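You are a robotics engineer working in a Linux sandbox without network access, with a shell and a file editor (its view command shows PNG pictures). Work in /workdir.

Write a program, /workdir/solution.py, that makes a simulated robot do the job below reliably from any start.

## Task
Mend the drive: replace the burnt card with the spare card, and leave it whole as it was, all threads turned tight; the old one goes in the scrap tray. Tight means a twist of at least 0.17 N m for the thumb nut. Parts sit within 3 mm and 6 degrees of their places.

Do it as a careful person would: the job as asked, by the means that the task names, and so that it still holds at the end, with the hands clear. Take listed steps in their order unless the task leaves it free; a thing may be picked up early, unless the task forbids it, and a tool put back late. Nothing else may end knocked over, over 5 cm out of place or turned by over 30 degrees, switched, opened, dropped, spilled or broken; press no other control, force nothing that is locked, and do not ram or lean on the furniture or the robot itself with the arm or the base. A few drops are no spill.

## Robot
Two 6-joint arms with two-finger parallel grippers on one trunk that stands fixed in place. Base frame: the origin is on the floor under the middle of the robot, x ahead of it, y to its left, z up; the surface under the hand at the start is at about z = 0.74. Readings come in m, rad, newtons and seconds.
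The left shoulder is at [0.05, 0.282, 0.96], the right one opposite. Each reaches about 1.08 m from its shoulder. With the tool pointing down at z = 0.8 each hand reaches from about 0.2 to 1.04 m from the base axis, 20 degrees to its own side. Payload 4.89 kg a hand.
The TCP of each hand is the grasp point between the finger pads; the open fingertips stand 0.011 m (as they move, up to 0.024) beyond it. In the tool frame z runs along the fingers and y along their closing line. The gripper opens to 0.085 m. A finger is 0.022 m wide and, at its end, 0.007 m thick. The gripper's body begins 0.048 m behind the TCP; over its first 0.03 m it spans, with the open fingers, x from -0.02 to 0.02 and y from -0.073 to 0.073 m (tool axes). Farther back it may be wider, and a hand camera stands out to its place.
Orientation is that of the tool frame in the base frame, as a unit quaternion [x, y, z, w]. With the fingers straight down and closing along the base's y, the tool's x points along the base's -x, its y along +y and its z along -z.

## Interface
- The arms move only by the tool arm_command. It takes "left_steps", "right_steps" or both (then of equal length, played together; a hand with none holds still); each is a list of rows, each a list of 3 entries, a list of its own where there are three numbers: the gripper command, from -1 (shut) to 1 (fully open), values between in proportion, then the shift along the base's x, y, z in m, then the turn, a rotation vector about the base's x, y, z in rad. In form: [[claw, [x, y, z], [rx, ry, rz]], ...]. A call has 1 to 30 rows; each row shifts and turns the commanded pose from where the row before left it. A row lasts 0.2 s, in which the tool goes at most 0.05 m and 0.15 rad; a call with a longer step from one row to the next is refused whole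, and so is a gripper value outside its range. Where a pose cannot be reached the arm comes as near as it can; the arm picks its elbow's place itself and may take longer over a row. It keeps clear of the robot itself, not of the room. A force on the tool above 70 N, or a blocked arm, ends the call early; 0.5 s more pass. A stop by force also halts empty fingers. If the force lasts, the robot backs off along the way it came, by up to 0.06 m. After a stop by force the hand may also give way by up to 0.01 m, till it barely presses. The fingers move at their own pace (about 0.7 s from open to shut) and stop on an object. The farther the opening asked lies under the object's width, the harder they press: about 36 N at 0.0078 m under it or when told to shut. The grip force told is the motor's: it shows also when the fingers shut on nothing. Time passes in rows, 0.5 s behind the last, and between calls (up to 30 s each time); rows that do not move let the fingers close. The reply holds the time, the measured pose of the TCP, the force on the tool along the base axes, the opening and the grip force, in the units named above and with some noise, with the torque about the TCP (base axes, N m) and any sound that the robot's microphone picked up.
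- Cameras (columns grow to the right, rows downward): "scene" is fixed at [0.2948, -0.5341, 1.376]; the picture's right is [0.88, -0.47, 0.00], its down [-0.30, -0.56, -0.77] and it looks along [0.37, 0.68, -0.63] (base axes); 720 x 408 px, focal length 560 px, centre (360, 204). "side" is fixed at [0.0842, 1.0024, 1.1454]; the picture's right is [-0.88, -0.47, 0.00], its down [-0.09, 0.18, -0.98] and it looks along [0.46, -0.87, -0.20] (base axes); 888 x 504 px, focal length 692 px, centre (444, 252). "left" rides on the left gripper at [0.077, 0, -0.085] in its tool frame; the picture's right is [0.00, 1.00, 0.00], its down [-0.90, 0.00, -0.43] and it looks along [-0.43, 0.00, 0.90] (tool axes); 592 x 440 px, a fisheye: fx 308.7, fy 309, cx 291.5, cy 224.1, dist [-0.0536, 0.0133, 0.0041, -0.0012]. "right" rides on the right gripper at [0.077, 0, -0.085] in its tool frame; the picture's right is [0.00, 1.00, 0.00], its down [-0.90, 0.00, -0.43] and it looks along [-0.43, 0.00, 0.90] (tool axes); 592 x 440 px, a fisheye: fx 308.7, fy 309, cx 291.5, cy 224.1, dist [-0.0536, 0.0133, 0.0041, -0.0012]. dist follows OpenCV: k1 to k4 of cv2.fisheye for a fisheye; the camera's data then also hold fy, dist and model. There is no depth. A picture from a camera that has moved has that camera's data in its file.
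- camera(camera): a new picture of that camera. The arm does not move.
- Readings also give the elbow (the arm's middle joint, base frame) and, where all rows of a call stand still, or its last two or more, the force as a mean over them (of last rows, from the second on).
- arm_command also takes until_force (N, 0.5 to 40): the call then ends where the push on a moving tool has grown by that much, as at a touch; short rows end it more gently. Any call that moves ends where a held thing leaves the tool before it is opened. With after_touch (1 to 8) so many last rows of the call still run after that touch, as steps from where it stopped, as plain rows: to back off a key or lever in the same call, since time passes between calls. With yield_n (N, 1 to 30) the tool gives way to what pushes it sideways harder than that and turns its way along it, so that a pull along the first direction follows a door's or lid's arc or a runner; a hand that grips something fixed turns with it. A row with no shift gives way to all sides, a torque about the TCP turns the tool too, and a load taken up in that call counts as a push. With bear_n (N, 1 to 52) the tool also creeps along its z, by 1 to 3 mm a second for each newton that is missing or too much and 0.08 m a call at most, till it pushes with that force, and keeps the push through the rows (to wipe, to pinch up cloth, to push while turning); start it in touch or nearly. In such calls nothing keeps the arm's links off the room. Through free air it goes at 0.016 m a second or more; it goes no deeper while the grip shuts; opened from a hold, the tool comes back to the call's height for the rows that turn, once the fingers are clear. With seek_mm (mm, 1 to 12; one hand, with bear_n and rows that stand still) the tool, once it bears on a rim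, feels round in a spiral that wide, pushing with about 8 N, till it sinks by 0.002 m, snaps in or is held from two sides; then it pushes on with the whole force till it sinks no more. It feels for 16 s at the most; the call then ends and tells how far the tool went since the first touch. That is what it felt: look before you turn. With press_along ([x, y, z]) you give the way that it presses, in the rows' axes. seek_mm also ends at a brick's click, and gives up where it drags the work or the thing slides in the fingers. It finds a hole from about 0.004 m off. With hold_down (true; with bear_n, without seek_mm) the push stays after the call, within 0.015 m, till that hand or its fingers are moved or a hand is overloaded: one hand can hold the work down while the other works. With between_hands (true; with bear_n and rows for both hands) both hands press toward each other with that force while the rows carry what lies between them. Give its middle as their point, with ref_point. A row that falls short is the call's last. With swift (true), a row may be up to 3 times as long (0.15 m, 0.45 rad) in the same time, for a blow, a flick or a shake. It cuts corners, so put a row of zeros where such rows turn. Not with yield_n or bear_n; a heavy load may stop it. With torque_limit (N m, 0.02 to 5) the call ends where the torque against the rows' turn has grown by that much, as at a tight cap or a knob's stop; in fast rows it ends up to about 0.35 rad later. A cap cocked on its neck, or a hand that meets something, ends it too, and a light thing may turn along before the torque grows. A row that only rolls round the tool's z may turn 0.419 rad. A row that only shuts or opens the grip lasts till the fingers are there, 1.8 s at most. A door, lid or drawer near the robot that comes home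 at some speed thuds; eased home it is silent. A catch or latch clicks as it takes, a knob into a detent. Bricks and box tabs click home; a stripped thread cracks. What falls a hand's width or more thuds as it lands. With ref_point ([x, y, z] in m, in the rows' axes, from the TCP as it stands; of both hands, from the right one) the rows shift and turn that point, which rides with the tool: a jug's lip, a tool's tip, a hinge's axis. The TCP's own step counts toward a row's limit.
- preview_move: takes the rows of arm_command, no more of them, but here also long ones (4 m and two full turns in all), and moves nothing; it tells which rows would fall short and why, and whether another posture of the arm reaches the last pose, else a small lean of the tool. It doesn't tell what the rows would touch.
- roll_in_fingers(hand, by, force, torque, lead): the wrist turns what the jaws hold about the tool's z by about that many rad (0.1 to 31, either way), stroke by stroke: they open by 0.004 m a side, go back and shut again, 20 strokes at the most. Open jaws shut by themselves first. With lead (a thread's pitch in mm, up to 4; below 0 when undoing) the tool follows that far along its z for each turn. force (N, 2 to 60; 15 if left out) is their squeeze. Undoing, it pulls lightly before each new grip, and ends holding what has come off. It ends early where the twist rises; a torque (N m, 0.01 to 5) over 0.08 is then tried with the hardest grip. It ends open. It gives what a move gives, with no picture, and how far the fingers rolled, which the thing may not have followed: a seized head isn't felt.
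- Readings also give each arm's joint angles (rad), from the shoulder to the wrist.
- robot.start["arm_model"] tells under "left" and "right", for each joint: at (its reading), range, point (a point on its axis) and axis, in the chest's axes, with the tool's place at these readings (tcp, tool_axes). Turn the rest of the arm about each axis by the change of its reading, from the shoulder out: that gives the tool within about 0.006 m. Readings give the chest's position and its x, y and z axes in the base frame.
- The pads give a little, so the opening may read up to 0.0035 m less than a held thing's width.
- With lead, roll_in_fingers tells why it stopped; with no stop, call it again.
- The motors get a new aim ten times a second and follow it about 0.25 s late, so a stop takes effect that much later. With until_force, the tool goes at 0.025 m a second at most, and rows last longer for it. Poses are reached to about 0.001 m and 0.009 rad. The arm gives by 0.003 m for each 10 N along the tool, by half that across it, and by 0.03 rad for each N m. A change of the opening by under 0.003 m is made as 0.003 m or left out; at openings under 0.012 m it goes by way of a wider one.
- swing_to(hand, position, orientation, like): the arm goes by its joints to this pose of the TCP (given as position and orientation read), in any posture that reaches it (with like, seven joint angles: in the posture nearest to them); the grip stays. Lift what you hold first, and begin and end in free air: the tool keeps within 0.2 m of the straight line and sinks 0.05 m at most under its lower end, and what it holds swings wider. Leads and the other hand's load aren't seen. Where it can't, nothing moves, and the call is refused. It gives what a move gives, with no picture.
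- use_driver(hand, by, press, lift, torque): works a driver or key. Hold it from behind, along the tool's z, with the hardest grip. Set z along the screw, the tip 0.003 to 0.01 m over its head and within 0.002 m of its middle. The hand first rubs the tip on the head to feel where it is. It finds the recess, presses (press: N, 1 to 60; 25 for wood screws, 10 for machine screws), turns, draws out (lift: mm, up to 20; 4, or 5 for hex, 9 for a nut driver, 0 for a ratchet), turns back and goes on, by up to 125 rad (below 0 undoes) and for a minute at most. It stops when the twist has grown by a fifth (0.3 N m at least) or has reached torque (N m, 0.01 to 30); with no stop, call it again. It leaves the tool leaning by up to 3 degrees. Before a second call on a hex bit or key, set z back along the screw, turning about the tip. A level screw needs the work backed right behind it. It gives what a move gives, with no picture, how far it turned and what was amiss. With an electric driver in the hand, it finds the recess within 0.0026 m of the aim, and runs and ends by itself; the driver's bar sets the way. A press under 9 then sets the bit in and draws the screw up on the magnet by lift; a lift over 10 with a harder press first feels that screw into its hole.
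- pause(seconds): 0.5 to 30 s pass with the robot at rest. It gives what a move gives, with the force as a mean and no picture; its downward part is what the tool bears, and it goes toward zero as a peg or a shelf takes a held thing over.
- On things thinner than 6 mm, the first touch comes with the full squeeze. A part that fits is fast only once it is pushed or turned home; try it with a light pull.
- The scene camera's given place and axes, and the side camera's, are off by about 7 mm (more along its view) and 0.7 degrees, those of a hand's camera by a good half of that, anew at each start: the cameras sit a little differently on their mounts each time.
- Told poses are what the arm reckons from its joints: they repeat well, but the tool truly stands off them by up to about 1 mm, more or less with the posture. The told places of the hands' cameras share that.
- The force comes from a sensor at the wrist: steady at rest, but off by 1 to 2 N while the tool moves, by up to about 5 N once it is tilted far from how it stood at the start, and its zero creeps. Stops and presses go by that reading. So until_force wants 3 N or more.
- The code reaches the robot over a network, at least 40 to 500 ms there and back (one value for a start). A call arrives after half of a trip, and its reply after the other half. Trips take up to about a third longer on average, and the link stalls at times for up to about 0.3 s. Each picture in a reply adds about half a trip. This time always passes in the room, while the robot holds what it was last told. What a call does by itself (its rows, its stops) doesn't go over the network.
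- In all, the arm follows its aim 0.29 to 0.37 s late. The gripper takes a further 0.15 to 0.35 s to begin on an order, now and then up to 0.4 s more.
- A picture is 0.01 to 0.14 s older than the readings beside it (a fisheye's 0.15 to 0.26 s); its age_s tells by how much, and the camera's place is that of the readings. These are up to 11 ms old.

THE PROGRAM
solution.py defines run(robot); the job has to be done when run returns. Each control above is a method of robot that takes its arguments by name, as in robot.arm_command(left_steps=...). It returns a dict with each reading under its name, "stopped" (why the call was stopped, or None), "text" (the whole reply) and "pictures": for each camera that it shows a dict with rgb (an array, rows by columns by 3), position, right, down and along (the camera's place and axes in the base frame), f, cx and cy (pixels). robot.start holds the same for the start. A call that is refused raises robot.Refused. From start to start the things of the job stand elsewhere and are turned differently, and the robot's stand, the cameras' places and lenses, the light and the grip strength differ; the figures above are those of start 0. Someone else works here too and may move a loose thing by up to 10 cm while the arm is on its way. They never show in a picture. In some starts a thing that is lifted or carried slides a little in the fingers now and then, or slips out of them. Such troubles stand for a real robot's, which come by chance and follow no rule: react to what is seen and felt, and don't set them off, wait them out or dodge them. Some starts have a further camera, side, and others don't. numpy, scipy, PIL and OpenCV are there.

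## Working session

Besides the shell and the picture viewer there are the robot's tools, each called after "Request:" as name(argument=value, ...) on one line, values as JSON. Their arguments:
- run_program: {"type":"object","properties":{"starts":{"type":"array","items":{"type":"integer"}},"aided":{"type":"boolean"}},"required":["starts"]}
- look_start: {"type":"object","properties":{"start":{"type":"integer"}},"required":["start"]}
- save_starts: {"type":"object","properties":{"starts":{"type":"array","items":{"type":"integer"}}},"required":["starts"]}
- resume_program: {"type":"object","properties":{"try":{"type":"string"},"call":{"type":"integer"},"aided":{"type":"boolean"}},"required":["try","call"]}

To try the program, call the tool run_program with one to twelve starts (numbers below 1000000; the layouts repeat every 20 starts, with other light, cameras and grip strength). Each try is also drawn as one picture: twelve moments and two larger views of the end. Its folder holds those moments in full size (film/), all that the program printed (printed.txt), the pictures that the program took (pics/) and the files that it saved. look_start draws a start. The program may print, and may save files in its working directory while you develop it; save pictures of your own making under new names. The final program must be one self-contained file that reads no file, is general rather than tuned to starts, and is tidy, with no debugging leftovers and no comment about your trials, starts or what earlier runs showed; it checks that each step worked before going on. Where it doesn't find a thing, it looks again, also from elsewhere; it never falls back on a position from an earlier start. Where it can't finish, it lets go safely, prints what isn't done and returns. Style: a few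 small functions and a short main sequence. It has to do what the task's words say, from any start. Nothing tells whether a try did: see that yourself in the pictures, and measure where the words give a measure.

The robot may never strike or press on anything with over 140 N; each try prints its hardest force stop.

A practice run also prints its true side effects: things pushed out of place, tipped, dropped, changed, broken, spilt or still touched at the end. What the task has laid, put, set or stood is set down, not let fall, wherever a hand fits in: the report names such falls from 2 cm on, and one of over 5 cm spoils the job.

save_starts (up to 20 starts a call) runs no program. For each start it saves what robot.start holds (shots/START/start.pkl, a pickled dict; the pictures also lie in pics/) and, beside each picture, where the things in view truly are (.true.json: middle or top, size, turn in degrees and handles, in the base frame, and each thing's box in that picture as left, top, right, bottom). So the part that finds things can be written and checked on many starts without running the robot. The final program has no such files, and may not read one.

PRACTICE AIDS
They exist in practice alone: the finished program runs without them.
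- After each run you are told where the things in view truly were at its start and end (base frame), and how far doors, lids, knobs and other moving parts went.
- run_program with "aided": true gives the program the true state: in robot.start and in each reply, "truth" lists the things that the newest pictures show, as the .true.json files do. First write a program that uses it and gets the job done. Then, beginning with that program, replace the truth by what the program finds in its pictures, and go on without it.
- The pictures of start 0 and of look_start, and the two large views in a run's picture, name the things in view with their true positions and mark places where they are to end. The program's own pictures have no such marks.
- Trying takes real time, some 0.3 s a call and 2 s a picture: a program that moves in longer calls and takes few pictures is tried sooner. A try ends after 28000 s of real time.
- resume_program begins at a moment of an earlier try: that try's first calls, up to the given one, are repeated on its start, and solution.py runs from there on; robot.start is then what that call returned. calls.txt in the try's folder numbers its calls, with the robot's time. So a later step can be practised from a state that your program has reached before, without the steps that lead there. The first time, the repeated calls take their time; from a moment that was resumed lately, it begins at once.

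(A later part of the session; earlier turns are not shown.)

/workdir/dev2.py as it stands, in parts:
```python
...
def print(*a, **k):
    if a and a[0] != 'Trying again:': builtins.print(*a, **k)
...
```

View /workdir/m.png

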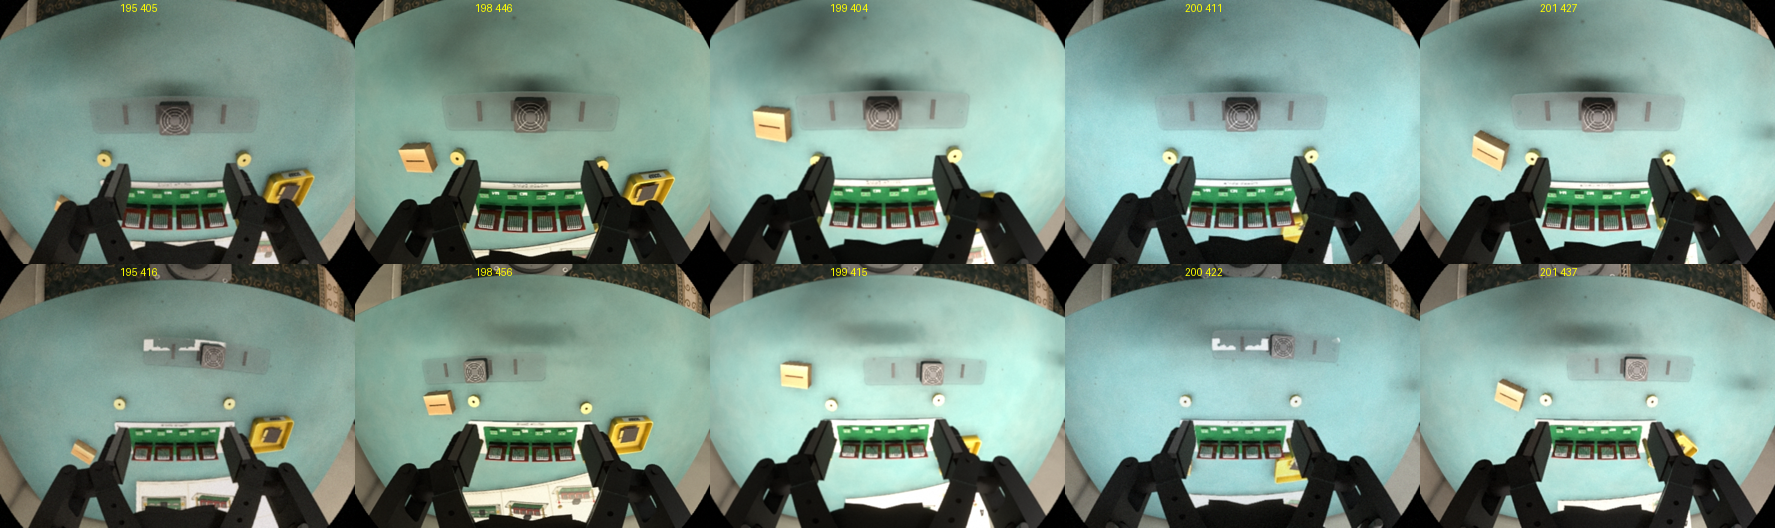

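Request:
run_program(starts=[202,203,204,205,206,207,208,209,210,211])

```text
start 202: the program ran to its end; ended at 1076 s after 528 calls; force stops 0; side effects: none; picture: runs/052_start202/film.png
truly, at the start (base frame, m): fan cover middle [0.709, 0.0, 0.82], turned -90.0 degrees; red card middle [0.704, 0.069, 0.78], turned -90.0 degrees; red card middle [0.704, 0.023, 0.78], turned -90.0 degrees; red card middle [0.704, -0.023, 0.78], turned -90.0 degrees; spare card middle [0.605, -0.144, 0.77], turned -91.0 degrees; thumb nut middle [0.709, 0.11, 0.82], turned -90.0 degrees; thumb nut middle [0.709, -0.11, 0.82], turned -90.0 degrees; burnt card middle [0.704, -0.069, 0.78], turned -90.0 degrees; scrap tray top [0.694, 0.23, 0.744], turned -90.0 degrees; card holder middle [0.61, -0.144, 0.751], turned -91.0 degrees; scrap tray middle [0.694, 0.23, 0.754], turned -90.0 degrees; leaflet middle [0.888, -0.046, 0.873], turned -89.0 degrees
truly, at the end (base frame, m): fan cover middle [0.71, 0.0, 0.82], turned -90.0 degrees; red card middle [0.704, 0.069, 0.78], turned -90.0 degrees; red card middle [0.704, 0.023, 0.78], turned -90.0 degrees; red card middle [0.704, -0.023, 0.78], turned -90.0 degrees; spare card middle [0.704, -0.069, 0.78], turned -90.0 degrees; thumb nut middle [0.709, 0.11, 0.82], turned -174.0 degrees; thumb nut middle [0.709, -0.11, 0.82], turned -175.0 degrees; burnt card middle [0.694, 0.234, 0.75], turned -180.0 degrees; scrap tray top [0.694, 0.23, 0.744], turned -90.0 degrees; scrap tray middle [0.694, 0.23, 0.754], turned -90.0 degrees

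start 203: the program ran to its end; ended at 1127 s after 547 calls; force stops 0; side effects: none; picture: runs/052_start203/film.png
truly, at the start (base frame, m): fan cover middle [0.659, 0.05, 0.82], turned -90.0 degrees; red card middle [0.654, 0.119, 0.78], turned -90.0 degrees; red card middle [0.654, 0.073, 0.78], turned -90.0 degrees; red card middle [0.654, 0.027, 0.78], turned -90.0 degrees; spare card middle [0.541, -0.106, 0.77], turned -59.0 degrees; thumb nut middle [0.659, 0.16, 0.82], turned -90.0 degrees; thumb nut middle [0.659, -0.06, 0.82], turned -90.0 degrees; burnt card middle [0.654, -0.019, 0.78], turned -90.0 degrees; scrap tray top [0.677, 0.248, 0.744], turned 88.0 degrees; card holder middle [0.546, -0.103, 0.751], turned -59.0 degrees; scrap tray middle [0.677, 0.248, 0.754], turned 88.0 degrees
truly, at the end (base frame, m): fan cover middle [0.659, 0.051, 0.82], turned -90.0 degrees; red card middle [0.654, 0.119, 0.78], turned -90.0 degrees; red card middle [0.654, 0.073, 0.78], turned -90.0 degrees; red card middle [0.654, 0.027, 0.78], turned -90.0 degrees; spare card middle [0.653, -0.019, 0.78], turned -90.0 degrees; thumb nut middle [0.659, 0.16, 0.82], turned -170.0 degrees; thumb nut middle [0.659, -0.06, 0.82], turned -174.0 degrees; burnt card middle [0.676, 0.252, 0.75], turned -180.0 degrees; scrap tray top [0.677, 0.248, 0.744], turned 88.0 degrees; scrap tray middle [0.677, 0.248, 0.754], turned 88.0 degrees
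Trying again: the fingers did not close on the fan cover.

start 204: the program ran to its end; ended at 1002 s after 525 calls; force stops 0; side effects: none; picture: runs/052_start204/film.png
truly, at the start (base frame, m): fan cover middle [0.659, 0.0, 0.82], turned -90.0 degrees; red card middle [0.654, 0.069, 0.78], turned -90.0 degrees; red card middle [0.654, 0.023, 0.78], turned -90.0 degrees; red card middle [0.654, -0.023, 0.78], turned -90.0 degrees; spare card middle [0.615, -0.207, 0.77], turned -91.0 degrees; thumb nut middle [0.659, 0.11, 0.82], turned -90.0 degrees; thumb nut middle [0.659, -0.11, 0.82], turned -90.0 degrees; burnt card middle [0.654, -0.069, 0.78], turned -90.0 degrees; scrap tray top [0.644, 0.23, 0.744], turned -90.0 degrees; card holder middle [0.621, -0.207, 0.751], turned -91.0 degrees; scrap tray middle [0.644, 0.23, 0.754], turned -90.0 degrees
truly, at the end (base frame, m): fan cover middle [0.659, 0.0, 0.82], turned -90.0 degrees; red card middle [0.654, 0.069, 0.78], turned -90.0 degrees; red card middle [0.654, 0.023, 0.78], turned -90.0 degrees; red card middle [0.654, -0.023, 0.78], turned -90.0 degrees; spare card middle [0.653, -0.069, 0.78], turned -90.0 degrees; thumb nut middle [0.659, 0.11, 0.82], turned -176.0 degrees; thumb nut middle [0.659, -0.11, 0.82], turned -174.0 degrees; burnt card middle [0.644, 0.227, 0.75], turned -180.0 degrees; scrap tray top [0.644, 0.23, 0.744], turned -90.0 degrees; scrap tray middle [0.644, 0.23, 0.754], turned -90.0 degrees; card holder middle [0.62, -0.207, 0.751], turned -91.0 degrees

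start 205: the program ran to its end; ended at 1095 s after 525 calls; force stops 0; side effects: none; picture: runs/052_start205/film.png
truly, at the start (base frame, m): fan cover middle [0.609, -0.05, 0.82], turned -90.0 degrees; red card middle [0.604, 0.019, 0.78], turned -90.0 degrees; red card middle [0.604, -0.027, 0.78], turned -90.0 degrees; red card middle [0.604, -0.073, 0.78], turned -90.0 degrees; spare card middle [0.654, -0.268, 0.77], turned -94.0 degrees; thumb nut middle [0.609, 0.06, 0.82], turned -90.0 degrees; thumb nut middle [0.609, -0.16, 0.82], turned -90.0 degrees; burnt card middle [0.604, -0.119, 0.78], turned -90.0 degrees; scrap tray top [0.594, 0.18, 0.744], turned -90.0 degrees; card holder middle [0.659, -0.268, 0.751], turned -94.0 degrees; scrap tray middle [0.594, 0.18, 0.754], turned -90.0 degrees; leaflet middle [0.84, -0.111, 0.873], turned -83.0 degrees
truly, at the end (base frame, m): fan cover middle [0.609, -0.05, 0.82], turned -90.0 degrees; red card middle [0.604, 0.019, 0.78], turned -90.0 degrees; red card middle [0.604, -0.027, 0.78], turned -90.0 degrees; red card middle [0.604, -0.073, 0.78], turned -90.0 degrees; spare card middle [0.604, -0.119, 0.78], turned -90.0 degrees; thumb nut middle [0.609, 0.06, 0.82], turned -176.0 degrees; thumb nut middle [0.609, -0.16, 0.82], turned -176.0 degrees; burnt card middle [0.594, 0.186, 0.75], turned 178.0 degrees; scrap tray top [0.594, 0.18, 0.744], turned -90.0 degrees; card holder middle [0.659, -0.268, 0.751], turned -95.0 degrees; scrap tray middle [0.594, 0.18, 0.754], turned -90.0 degrees

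start 206: the program ran to its end; ended at 1110 s after 576 calls; force stops 0; side effects: none; picture: runs/052_start206/film.png
truly, at the start (base frame, m): fan cover middle [0.609, 0.0, 0.82], turned -90.0 degrees; red card middle [0.604, 0.069, 0.78], turned -90.0 degrees; red card middle [0.604, 0.023, 0.78], turned -90.0 degrees; red card middle [0.604, -0.023, 0.78], turned -90.0 degrees; spare card middle [0.72, -0.182, 0.77], turned -66.0 degrees; thumb nut middle [0.609, 0.11, 0.82], turned -90.0 degrees; thumb nut middle [0.609, -0.11, 0.82], turned -90.0 degrees; burnt card middle [0.604, -0.069, 0.78], turned -90.0 degrees; scrap tray top [0.594, 0.23, 0.744], turned -90.0 degrees; scrap tray middle [0.594, 0.23, 0.754], turned -90.0 degrees; card holder middle [0.725, -0.18, 0.751], turned -66.0 degrees; leaflet middle [0.922, -0.034, 0.873], turned -84.0 degrees
truly, at the end (base frame, m): fan cover middle [0.608, 0.0, 0.82], turned -90.0 degrees; red card middle [0.604, 0.069, 0.78], turned -90.0 degrees; red card middle [0.604, 0.023, 0.78], turned -90.0 degrees; red card middle [0.604, -0.023, 0.78], turned -90.0 degrees; spare card middle [0.603, -0.068, 0.78], turned -90.0 degrees; thumb nut middle [0.609, 0.11, 0.82], turned -174.0 degrees; thumb nut middle [0.609, -0.11, 0.82], turned 99.0 degrees; burnt card middle [0.594, 0.236, 0.75], turned 178.0 degrees; scrap tray top [0.594, 0.23, 0.744], turned -90.0 degrees; scrap tray middle [0.594, 0.23, 0.754], turned -90.0 degrees
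Trying again: the fingers did not close on the thumb nut.

start 207: the program ran to its end; ended at 1097 s after 547 calls; force stops 0; side effects: none; picture: runs/052_start207/film.png
truly, at the start (base frame, m): fan cover middle [0.609, 0.0, 0.82], turned -90.0 degrees; red card middle [0.604, 0.069, 0.78], turned -90.0 degrees; red card middle [0.604, 0.023, 0.78], turned -90.0 degrees; red card middle [0.604, -0.023, 0.78], turned -90.0 degrees; spare card middle [0.51, -0.179, 0.77], turned -59.0 degrees; thumb nut middle [0.609, 0.11, 0.82], turned -90.0 degrees; thumb nut middle [0.609, -0.11, 0.82], turned -90.0 degrees; burnt card middle [0.604, -0.069, 0.78], turned -90.0 degrees; scrap tray top [0.617, 0.203, 0.744], turned 158.0 degrees; scrap tray middle [0.617, 0.203, 0.754], turned 158.0 degrees; card holder middle [0.515, -0.176, 0.751], turned -59.0 degrees; leaflet middle [0.935, -0.046, 0.873], turned -87.0 degrees
truly, at the end (base frame, m): fan cover middle [0.609, 0.0, 0.82], turned -90.0 degrees; red card middle [0.604, 0.069, 0.78], turned -90.0 degrees; red card middle [0.604, 0.023, 0.78], turned -90.0 degrees; red card middle [0.604, -0.023, 0.78], turned -90.0 degrees; spare card middle [0.605, -0.069, 0.78], turned -90.0 degrees; thumb nut middle [0.609, 0.11, 0.82], turned -180.0 degrees; thumb nut middle [0.609, -0.11, 0.82], turned -173.0 degrees; burnt card middle [0.616, 0.209, 0.75], turned 179.0 degrees; scrap tray top [0.617, 0.203, 0.744], turned 159.0 degrees; card holder middle [0.514, -0.176, 0.751], turned -59.0 degrees; scrap tray middle [0.617, 0.203, 0.754], turned 159.0 degrees
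Trying again: the fingers did not close on the fan cover.

start 208: the program ran to its end; ended at 1111 s after 548 calls; force stops 0; side effects: none; picture: runs/052_start208/film.png
truly, at the start (base frame, m): fan cover middle [0.609, -0.05, 0.82], turned -90.0 degrees; red card middle [0.604, 0.019, 0.78], turned -90.0 degrees; red card middle [0.604, -0.027, 0.78], turned -90.0 degrees; red card middle [0.604, -0.073, 0.78], turned -90.0 degrees; spare card middle [0.624, -0.234, 0.77], turned -92.0 degrees; thumb nut middle [0.609, 0.06, 0.82], turned -90.0 degrees; thumb nut middle [0.609, -0.16, 0.82], turned -90.0 degrees; burnt card middle [0.604, -0.119, 0.78], turned -90.0 degrees; scrap tray top [0.614, 0.145, 0.744], turned -164.0 degrees; scrap tray middle [0.614, 0.145, 0.754], turned -164.0 degrees; card holder middle [0.63, -0.234, 0.751], turned -92.0 degrees
truly, at the end (base frame, m): fan cover middle [0.609, -0.049, 0.82], turned -90.0 degrees; red card middle [0.604, 0.019, 0.78], turned -90.0 degrees; red card middle [0.604, -0.027, 0.78], turned -90.0 degrees; red card middle [0.604, -0.073, 0.78], turned -90.0 degrees; spare card middle [0.603, -0.119, 0.78], turned -90.0 degrees; thumb nut middle [0.609, 0.06, 0.82], turned -178.0 degrees; thumb nut middle [0.609, -0.16, 0.82], turned 96.0 degrees; burnt card middle [0.607, 0.15, 0.75], turned 174.0 degrees; scrap tray top [0.614, 0.145, 0.744], turned -164.0 degrees; card holder middle [0.63, -0.234, 0.751], turned -92.0 degrees
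Trying again: the fingers did not close on the thumb nut.

start 209: the program ran to its end; ended at 998 s after 525 calls; force stops 0; side effects: none; picture: runs/052_start209/film.png
truly, at the start (base frame, m): fan cover middle [0.559, -0.05, 0.82], turned -90.0 degrees; red card middle [0.554, 0.019, 0.78], turned -90.0 degrees; red card middle [0.554, -0.027, 0.78], turned -90.0 degrees; red card middle [0.554, -0.073, 0.78], turned -90.0 degrees; spare card middle [0.423, -0.173, 0.77], turned -98.0 degrees; thumb nut middle [0.559, 0.06, 0.82], turned -90.0 degrees; thumb nut middle [0.559, -0.16, 0.82], turned -90.0 degrees; burnt card middle [0.554, -0.119, 0.78], turned -90.0 degrees; scrap tray top [0.544, 0.18, 0.744], turned -90.0 degrees; scrap tray middle [0.544, 0.18, 0.754], turned -90.0 degrees; leaflet middle [0.784, -0.022, 0.873], turned -107.0 degrees; card holder middle [0.428, -0.174, 0.751], turned -98.0 degrees
truly, at the end (base frame, m): fan cover middle [0.559, -0.049, 0.82], turned -90.0 degrees; red card middle [0.554, 0.019, 0.78], turned -90.0 degrees; red card middle [0.554, -0.027, 0.78], turned -90.0 degrees; red card middle [0.554, -0.073, 0.78], turned -90.0 degrees; spare card middle [0.553, -0.118, 0.78], turned -90.0 degrees; thumb nut middle [0.559, 0.06, 0.82], turned -175.0 degrees; thumb nut middle [0.559, -0.16, 0.82], turned -178.0 degrees; burnt card middle [0.545, 0.185, 0.75], turned 179.0 degrees; scrap tray top [0.544, 0.18, 0.744], turned -90.0 degrees; scrap tray middle [0.544, 0.18, 0.754], turned -90.0 degrees; card holder middle [0.428, -0.174, 0.751], turned -98.0 degrees

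start 210: the program ran to its end; ended at 974 s after 525 calls; force stops 0; side effects: none; picture: runs/052_start210/film.png
truly, at the start (base frame, m): fan cover middle [0.609, -0.05, 0.82], turned -90.0 degrees; red card middle [0.604, 0.019, 0.78], turned -90.0 degrees; red card middle [0.604, -0.027, 0.78], turned -90.0 degrees; red card middle [0.604, -0.073, 0.78], turned -90.0 degrees; spare card middle [0.453, -0.271, 0.77], turned -111.0 degrees; thumb nut middle [0.609, 0.06, 0.82], turned -90.0 degrees; thumb nut middle [0.609, -0.16, 0.82], turned -90.0 degrees; burnt card middle [0.604, -0.119, 0.78], turned -90.0 degrees; scrap tray top [0.65, 0.138, 0.744], turned -15.0 degrees; card holder middle [0.458, -0.273, 0.751], turned -111.0 degrees; scrap tray middle [0.65, 0.138, 0.754], turned -15.0 degrees
truly, at the end (base frame, m): fan cover middle [0.609, -0.049, 0.82], turned -90.0 degrees; red card middle [0.604, 0.019, 0.78], turned -90.0 degrees; red card middle [0.604, -0.027, 0.78], turned -90.0 degrees; red card middle [0.604, -0.073, 0.78], turned -90.0 degrees; spare card middle [0.603, -0.119, 0.78], turned -90.0 degrees; thumb nut middle [0.609, 0.06, 0.82], turned -174.0 degrees; thumb nut middle [0.609, -0.16, 0.82], turned -174.0 degrees; burnt card middle [0.649, 0.139, 0.75], turned 175.0 degrees; scrap tray top [0.65, 0.138, 0.744], turned -15.0 degrees; card holder middle [0.457, -0.273, 0.751], turned -111.0 degrees

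start 211: the program ran to its end; ended at 1010 s after 528 calls; force stops 0; side effects: none; picture: runs/052_start211/film.png
truly, at the start (base frame, m): fan cover middle [0.609, 0.0, 0.82], turned -90.0 degrees; red card middle [0.604, 0.069, 0.78], turned -90.0 degrees; red card middle [0.604, 0.023, 0.78], turned -90.0 degrees; red card middle [0.604, -0.023, 0.78], turned -90.0 degrees; spare card middle [0.592, -0.222, 0.77], turned -85.0 degrees; thumb nut middle [0.609, 0.11, 0.82], turned -90.0 degrees; thumb nut middle [0.609, -0.11, 0.82], turned -90.0 degrees; burnt card middle [0.604, -0.069, 0.78], turned -90.0 degrees; scrap tray top [0.594, 0.23, 0.744], turned -90.0 degrees; scrap tray middle [0.594, 0.23, 0.754], turned -90.0 degrees; card holder middle [0.598, -0.222, 0.751], turned -85.0 degrees; leaflet middle [0.853, 0.125, 0.873], turned -92.0 degrees
truly, at the end (base frame, m): fan cover middle [0.609, 0.0, 0.82], turned -90.0 degrees; red card middle [0.604, 0.069, 0.78], turned -90.0 degrees; red card middle [0.604, 0.023, 0.78], turned -90.0 degrees; red card middle [0.604, -0.023, 0.78], turned -90.0 degrees; spare card middle [0.604, -0.069, 0.78], turned -90.0 degrees; thumb nut middle [0.609, 0.11, 0.82], turned -173.0 degrees; thumb nut middle [0.609, -0.11, 0.82], turned -174.0 degrees; burnt card middle [0.592, 0.236, 0.75], turned 179.0 degrees; scrap tray top [0.594, 0.23, 0.744], turned -90.0 degrees; scrap tray middle [0.594, 0.23, 0.754], turned -90.0 degrees; card holder middle [0.598, -0.222, 0.751], turned -85.0 degrees
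```

```bash
cd /workdir && cat core_v6.py e_tight.py > solution.py; for s in 051_start193 051_start197 052_start206; do tail -n 1 runs/$s/calls.txt; echo; done; grep -l "Stopped" runs/05[12]_start*/printed.txt; for f in runs/05[12]_start*/printed.txt; do grep -q slipped $f && echo -n "slip:${f:14:3} "; done; echo; for f in runs/05[12]_start*/printed.txt; do grep -q "did not close" $f && echo -n "miss:${f:14:3} "; done; echo; cat runs/05[12]_start*/printed.txt | sort | uniq -c
```

```text
715 1451.0 s arm_command

618 1304.2 s arm_command

576 1109.7 s arm_command

slip:192 slip:193 slip:196 slip:197 slip:198 slip:201 
miss:193 miss:195 miss:198 miss:199 miss:200 miss:201 miss:203 miss:206 miss:207 miss:208 
      1 Trying again: the fan cover slipped out of the fingers.
      7 Trying again: the fingers did not close on the fan cover.
      3 Trying again: the fingers did not close on the thumb nut.
      2 Trying again: the thumb nut had to be set upright.
      7 Trying again: the thumb nut slipped out of the fingers.
```

View /workdir/runs/051_start196/film.png

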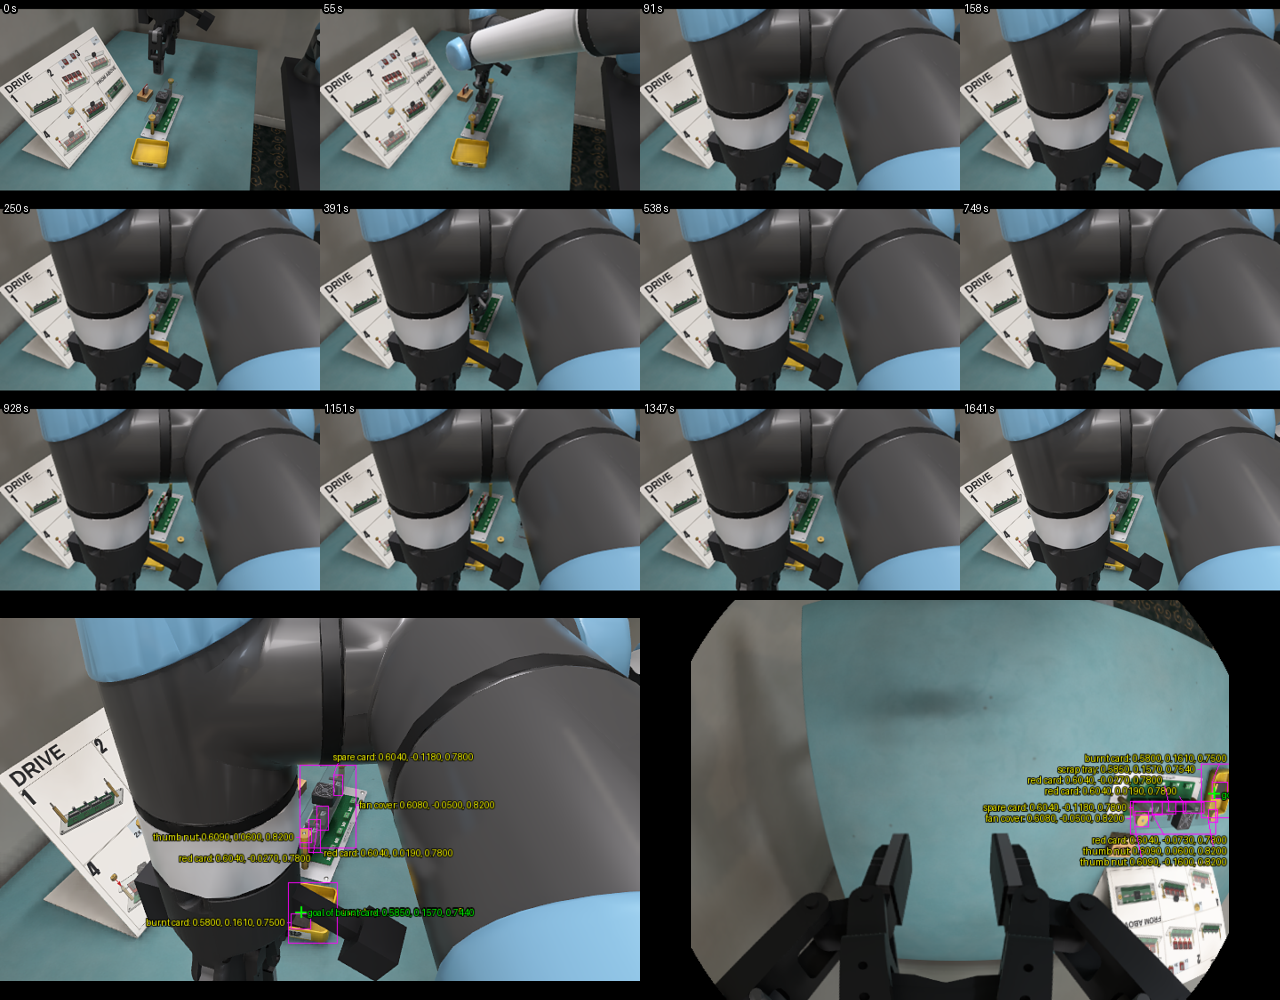

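Request:
resume_program(try="051_start193", call=715, aided=true)

```text
start 193: the program ran to its end; ended at 1555 s after 64 calls; force stops 0; side effects: none; picture: runs/053_start193/film.png
truly, at the start (base frame, m): fan cover middle [0.609, 0.05, 0.82], turned -90.0 degrees; red card middle [0.604, 0.119, 0.78], turned -90.0 degrees; red card middle [0.604, 0.073, 0.78], turned -90.0 degrees; red card middle [0.604, 0.027, 0.78], turned -90.0 degrees; spare card middle [0.575, -0.145, 0.77], turned -72.0 degrees; thumb nut middle [0.609, 0.16, 0.82], turned -90.0 degrees; thumb nut middle [0.609, -0.06, 0.82], turned -90.0 degrees; burnt card middle [0.604, -0.019, 0.78], turned -90.0 degrees; scrap tray top [0.706, -0.016, 0.744], turned 177.0 degrees; card holder middle [0.581, -0.144, 0.751], turned -72.0 degrees; scrap tray middle [0.706, -0.016, 0.754], turned 177.0 degrees; leaflet middle [0.895, -0.036, 0.873], turned -94.0 degrees
truly, at the end (base frame, m): fan cover middle [0.609, 0.05, 0.82], turned -90.0 degrees; red card middle [0.604, 0.119, 0.78], turned -90.0 degrees; red card middle [0.604, 0.073, 0.78], turned -90.0 degrees; red card middle [0.604, 0.027, 0.78], turned -90.0 degrees; spare card middle [0.604, -0.019, 0.78], turned -90.0 degrees; thumb nut middle [0.609, 0.16, 0.82], turned 178.0 degrees; thumb nut middle [0.609, -0.06, 0.82], turned 11.0 degrees; burnt card middle [0.702, -0.015, 0.75], turned 178.0 degrees; scrap tray top [0.706, -0.017, 0.744], turned 177.0 degrees; scrap tray middle [0.706, -0.017, 0.754], turned 177.0 degrees; card holder middle [0.581, -0.144, 0.751], turned -72.0 degrees; leaflet middle [0.895, -0.036, 0.873], turned -94.0 degrees
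nut y=-0.06 yaw 17.0 tightening: 0.17:stop@15 0.20:stop@14 0.23:stop@13 0.26:stop@13 0.30:stop@12 0.33:stop@12 0.36:stop@11 grip 42.0
nut y=0.16 yaw -178.0 tightening: 0.17:stop@-177 0.20:stop@-177 0.23:stop@-176 0.26:stop@-177 0.30:stop@-178 0.33:stop@-179 0.36:stop@178 grip 41.3
```

Request:
resume_program(try="051_start197", call=618, aided=true)

```text
start 197: the program ran to its end; ended at 1419 s after 64 calls; force stops 0; side effects: none; picture: runs/054_start197/film.png
truly, at the start (base frame, m): fan cover middle [0.609, 0.05, 0.82], turned -90.0 degrees; red card middle [0.604, 0.119, 0.78], turned -90.0 degrees; red card middle [0.604, 0.073, 0.78], turned -90.0 degrees; red card middle [0.604, 0.027, 0.78], turned -90.0 degrees; spare card middle [0.448, -0.029, 0.77], turned -120.0 degrees; thumb nut middle [0.609, 0.16, 0.82], turned -90.0 degrees; thumb nut middle [0.609, -0.06, 0.82], turned -90.0 degrees; burnt card middle [0.604, -0.019, 0.78], turned -90.0 degrees; scrap tray top [0.614, 0.252, 0.744], turned -158.0 degrees; card holder middle [0.453, -0.032, 0.751], turned -120.0 degrees; scrap tray middle [0.614, 0.252, 0.754], turned -158.0 degrees; leaflet middle [0.845, 0.01, 0.873], turned -92.0 degrees
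truly, at the end (base frame, m): fan cover middle [0.609, 0.05, 0.82], turned -90.0 degrees; red card middle [0.604, 0.119, 0.78], turned -90.0 degrees; red card middle [0.604, 0.073, 0.78], turned -90.0 degrees; red card middle [0.604, 0.027, 0.78], turned -90.0 degrees; spare card middle [0.605, -0.019, 0.78], turned -90.0 degrees; thumb nut middle [0.609, 0.16, 0.82], turned -173.0 degrees; thumb nut middle [0.609, -0.06, 0.82], turned -45.0 degrees; burnt card middle [0.612, 0.256, 0.75], turned -179.0 degrees; scrap tray top [0.614, 0.252, 0.744], turned -158.0 degrees; scrap tray middle [0.614, 0.252, 0.754], turned -158.0 degrees; leaflet middle [0.845, 0.01, 0.873], turned -92.0 degrees; card holder middle [0.452, -0.031, 0.751], turned -120.0 degrees
nut y=-0.06 yaw -40.0 tightening: 0.17:stop@-40 0.20:stop@-40 0.23:stop@-40 0.26:stop@-40 0.30:stop@-44 0.33:stop@-44 0.36:stop@-45 grip 36.6
nut y=0.16 yaw -169.0 tightening: 0.17:stop@-169 0.20:stop@-169 0.23:stop@-169 0.26:stop@-169 0.30:stop@-169 0.33:stop@-171 0.36:stop@-172 grip 36.0
```

Request:
resume_program(try="052_start206", call=576, aided=true)

```text
start 206: the program ran to its end; ended at 1208 s after 64 calls; force stops 0; side effects: none; picture: runs/055_start206/film.png
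truly, at the start (base frame, m): fan cover middle [0.609, 0.0, 0.82], turned -90.0 degrees; red card middle [0.604, 0.069, 0.78], turned -90.0 degrees; red card middle [0.604, 0.023, 0.78], turned -90.0 degrees; red card middle [0.604, -0.023, 0.78], turned -90.0 degrees; spare card middle [0.72, -0.182, 0.77], turned -66.0 degrees; thumb nut middle [0.609, 0.11, 0.82], turned -90.0 degrees; thumb nut middle [0.609, -0.11, 0.82], turned -90.0 degrees; burnt card middle [0.604, -0.069, 0.78], turned -90.0 degrees; scrap tray top [0.594, 0.23, 0.744], turned -90.0 degrees; scrap tray middle [0.594, 0.23, 0.754], turned -90.0 degrees; card holder middle [0.725, -0.18, 0.751], turned -66.0 degrees; leaflet middle [0.922, -0.034, 0.873], turned -84.0 degrees
truly, at the end (base frame, m): fan cover middle [0.608, 0.0, 0.82], turned -90.0 degrees; red card middle [0.604, 0.069, 0.78], turned -90.0 degrees; red card middle [0.604, 0.023, 0.78], turned -90.0 degrees; red card middle [0.604, -0.023, 0.78], turned -90.0 degrees; spare card middle [0.603, -0.068, 0.78], turned -90.0 degrees; thumb nut middle [0.609, 0.11, 0.82], turned -177.0 degrees; thumb nut middle [0.609, -0.11, 0.82], turned 96.0 degrees; burnt card middle [0.594, 0.236, 0.75], turned 178.0 degrees; scrap tray top [0.594, 0.23, 0.744], turned -90.0 degrees; scrap tray middle [0.594, 0.23, 0.754], turned -90.0 degrees; card holder middle [0.724, -0.18, 0.751], turned -66.0 degrees; leaflet middle [0.922, -0.034, 0.873], turned -84.0 degrees
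nut y=-0.11 yaw 99.0 tightening: 0.17:stop@99 0.20:stop@99 0.23:stop@100 0.26:stop@99 0.30:stop@98 0.33:stop@97 0.36:stop@96 grip 37.9
nut y=0.11 yaw -174.0 tightening: 0.17:stop@-173 0.20:stop@-172 0.23:stop@-172 0.26:stop@-173 0.30:stop@-173 0.33:stop@-175 0.36:stop@-177 grip 37.8
```

```bash
cd /workdir && cp core_v6.py solution.py && cmp solution.py runs/052_start211/solution.py && echo "identical to the tested file" && grep -n "open(\|truth\|pickle\|json" solution.py | grep -v "hand.open\|self.open\|def open" ; python -c "import solution; print(solution.run)"; wc -l solution.py
```

```text
identical to the tested file
<function run at 0x7f6849db79c0>
782 solution.py
```

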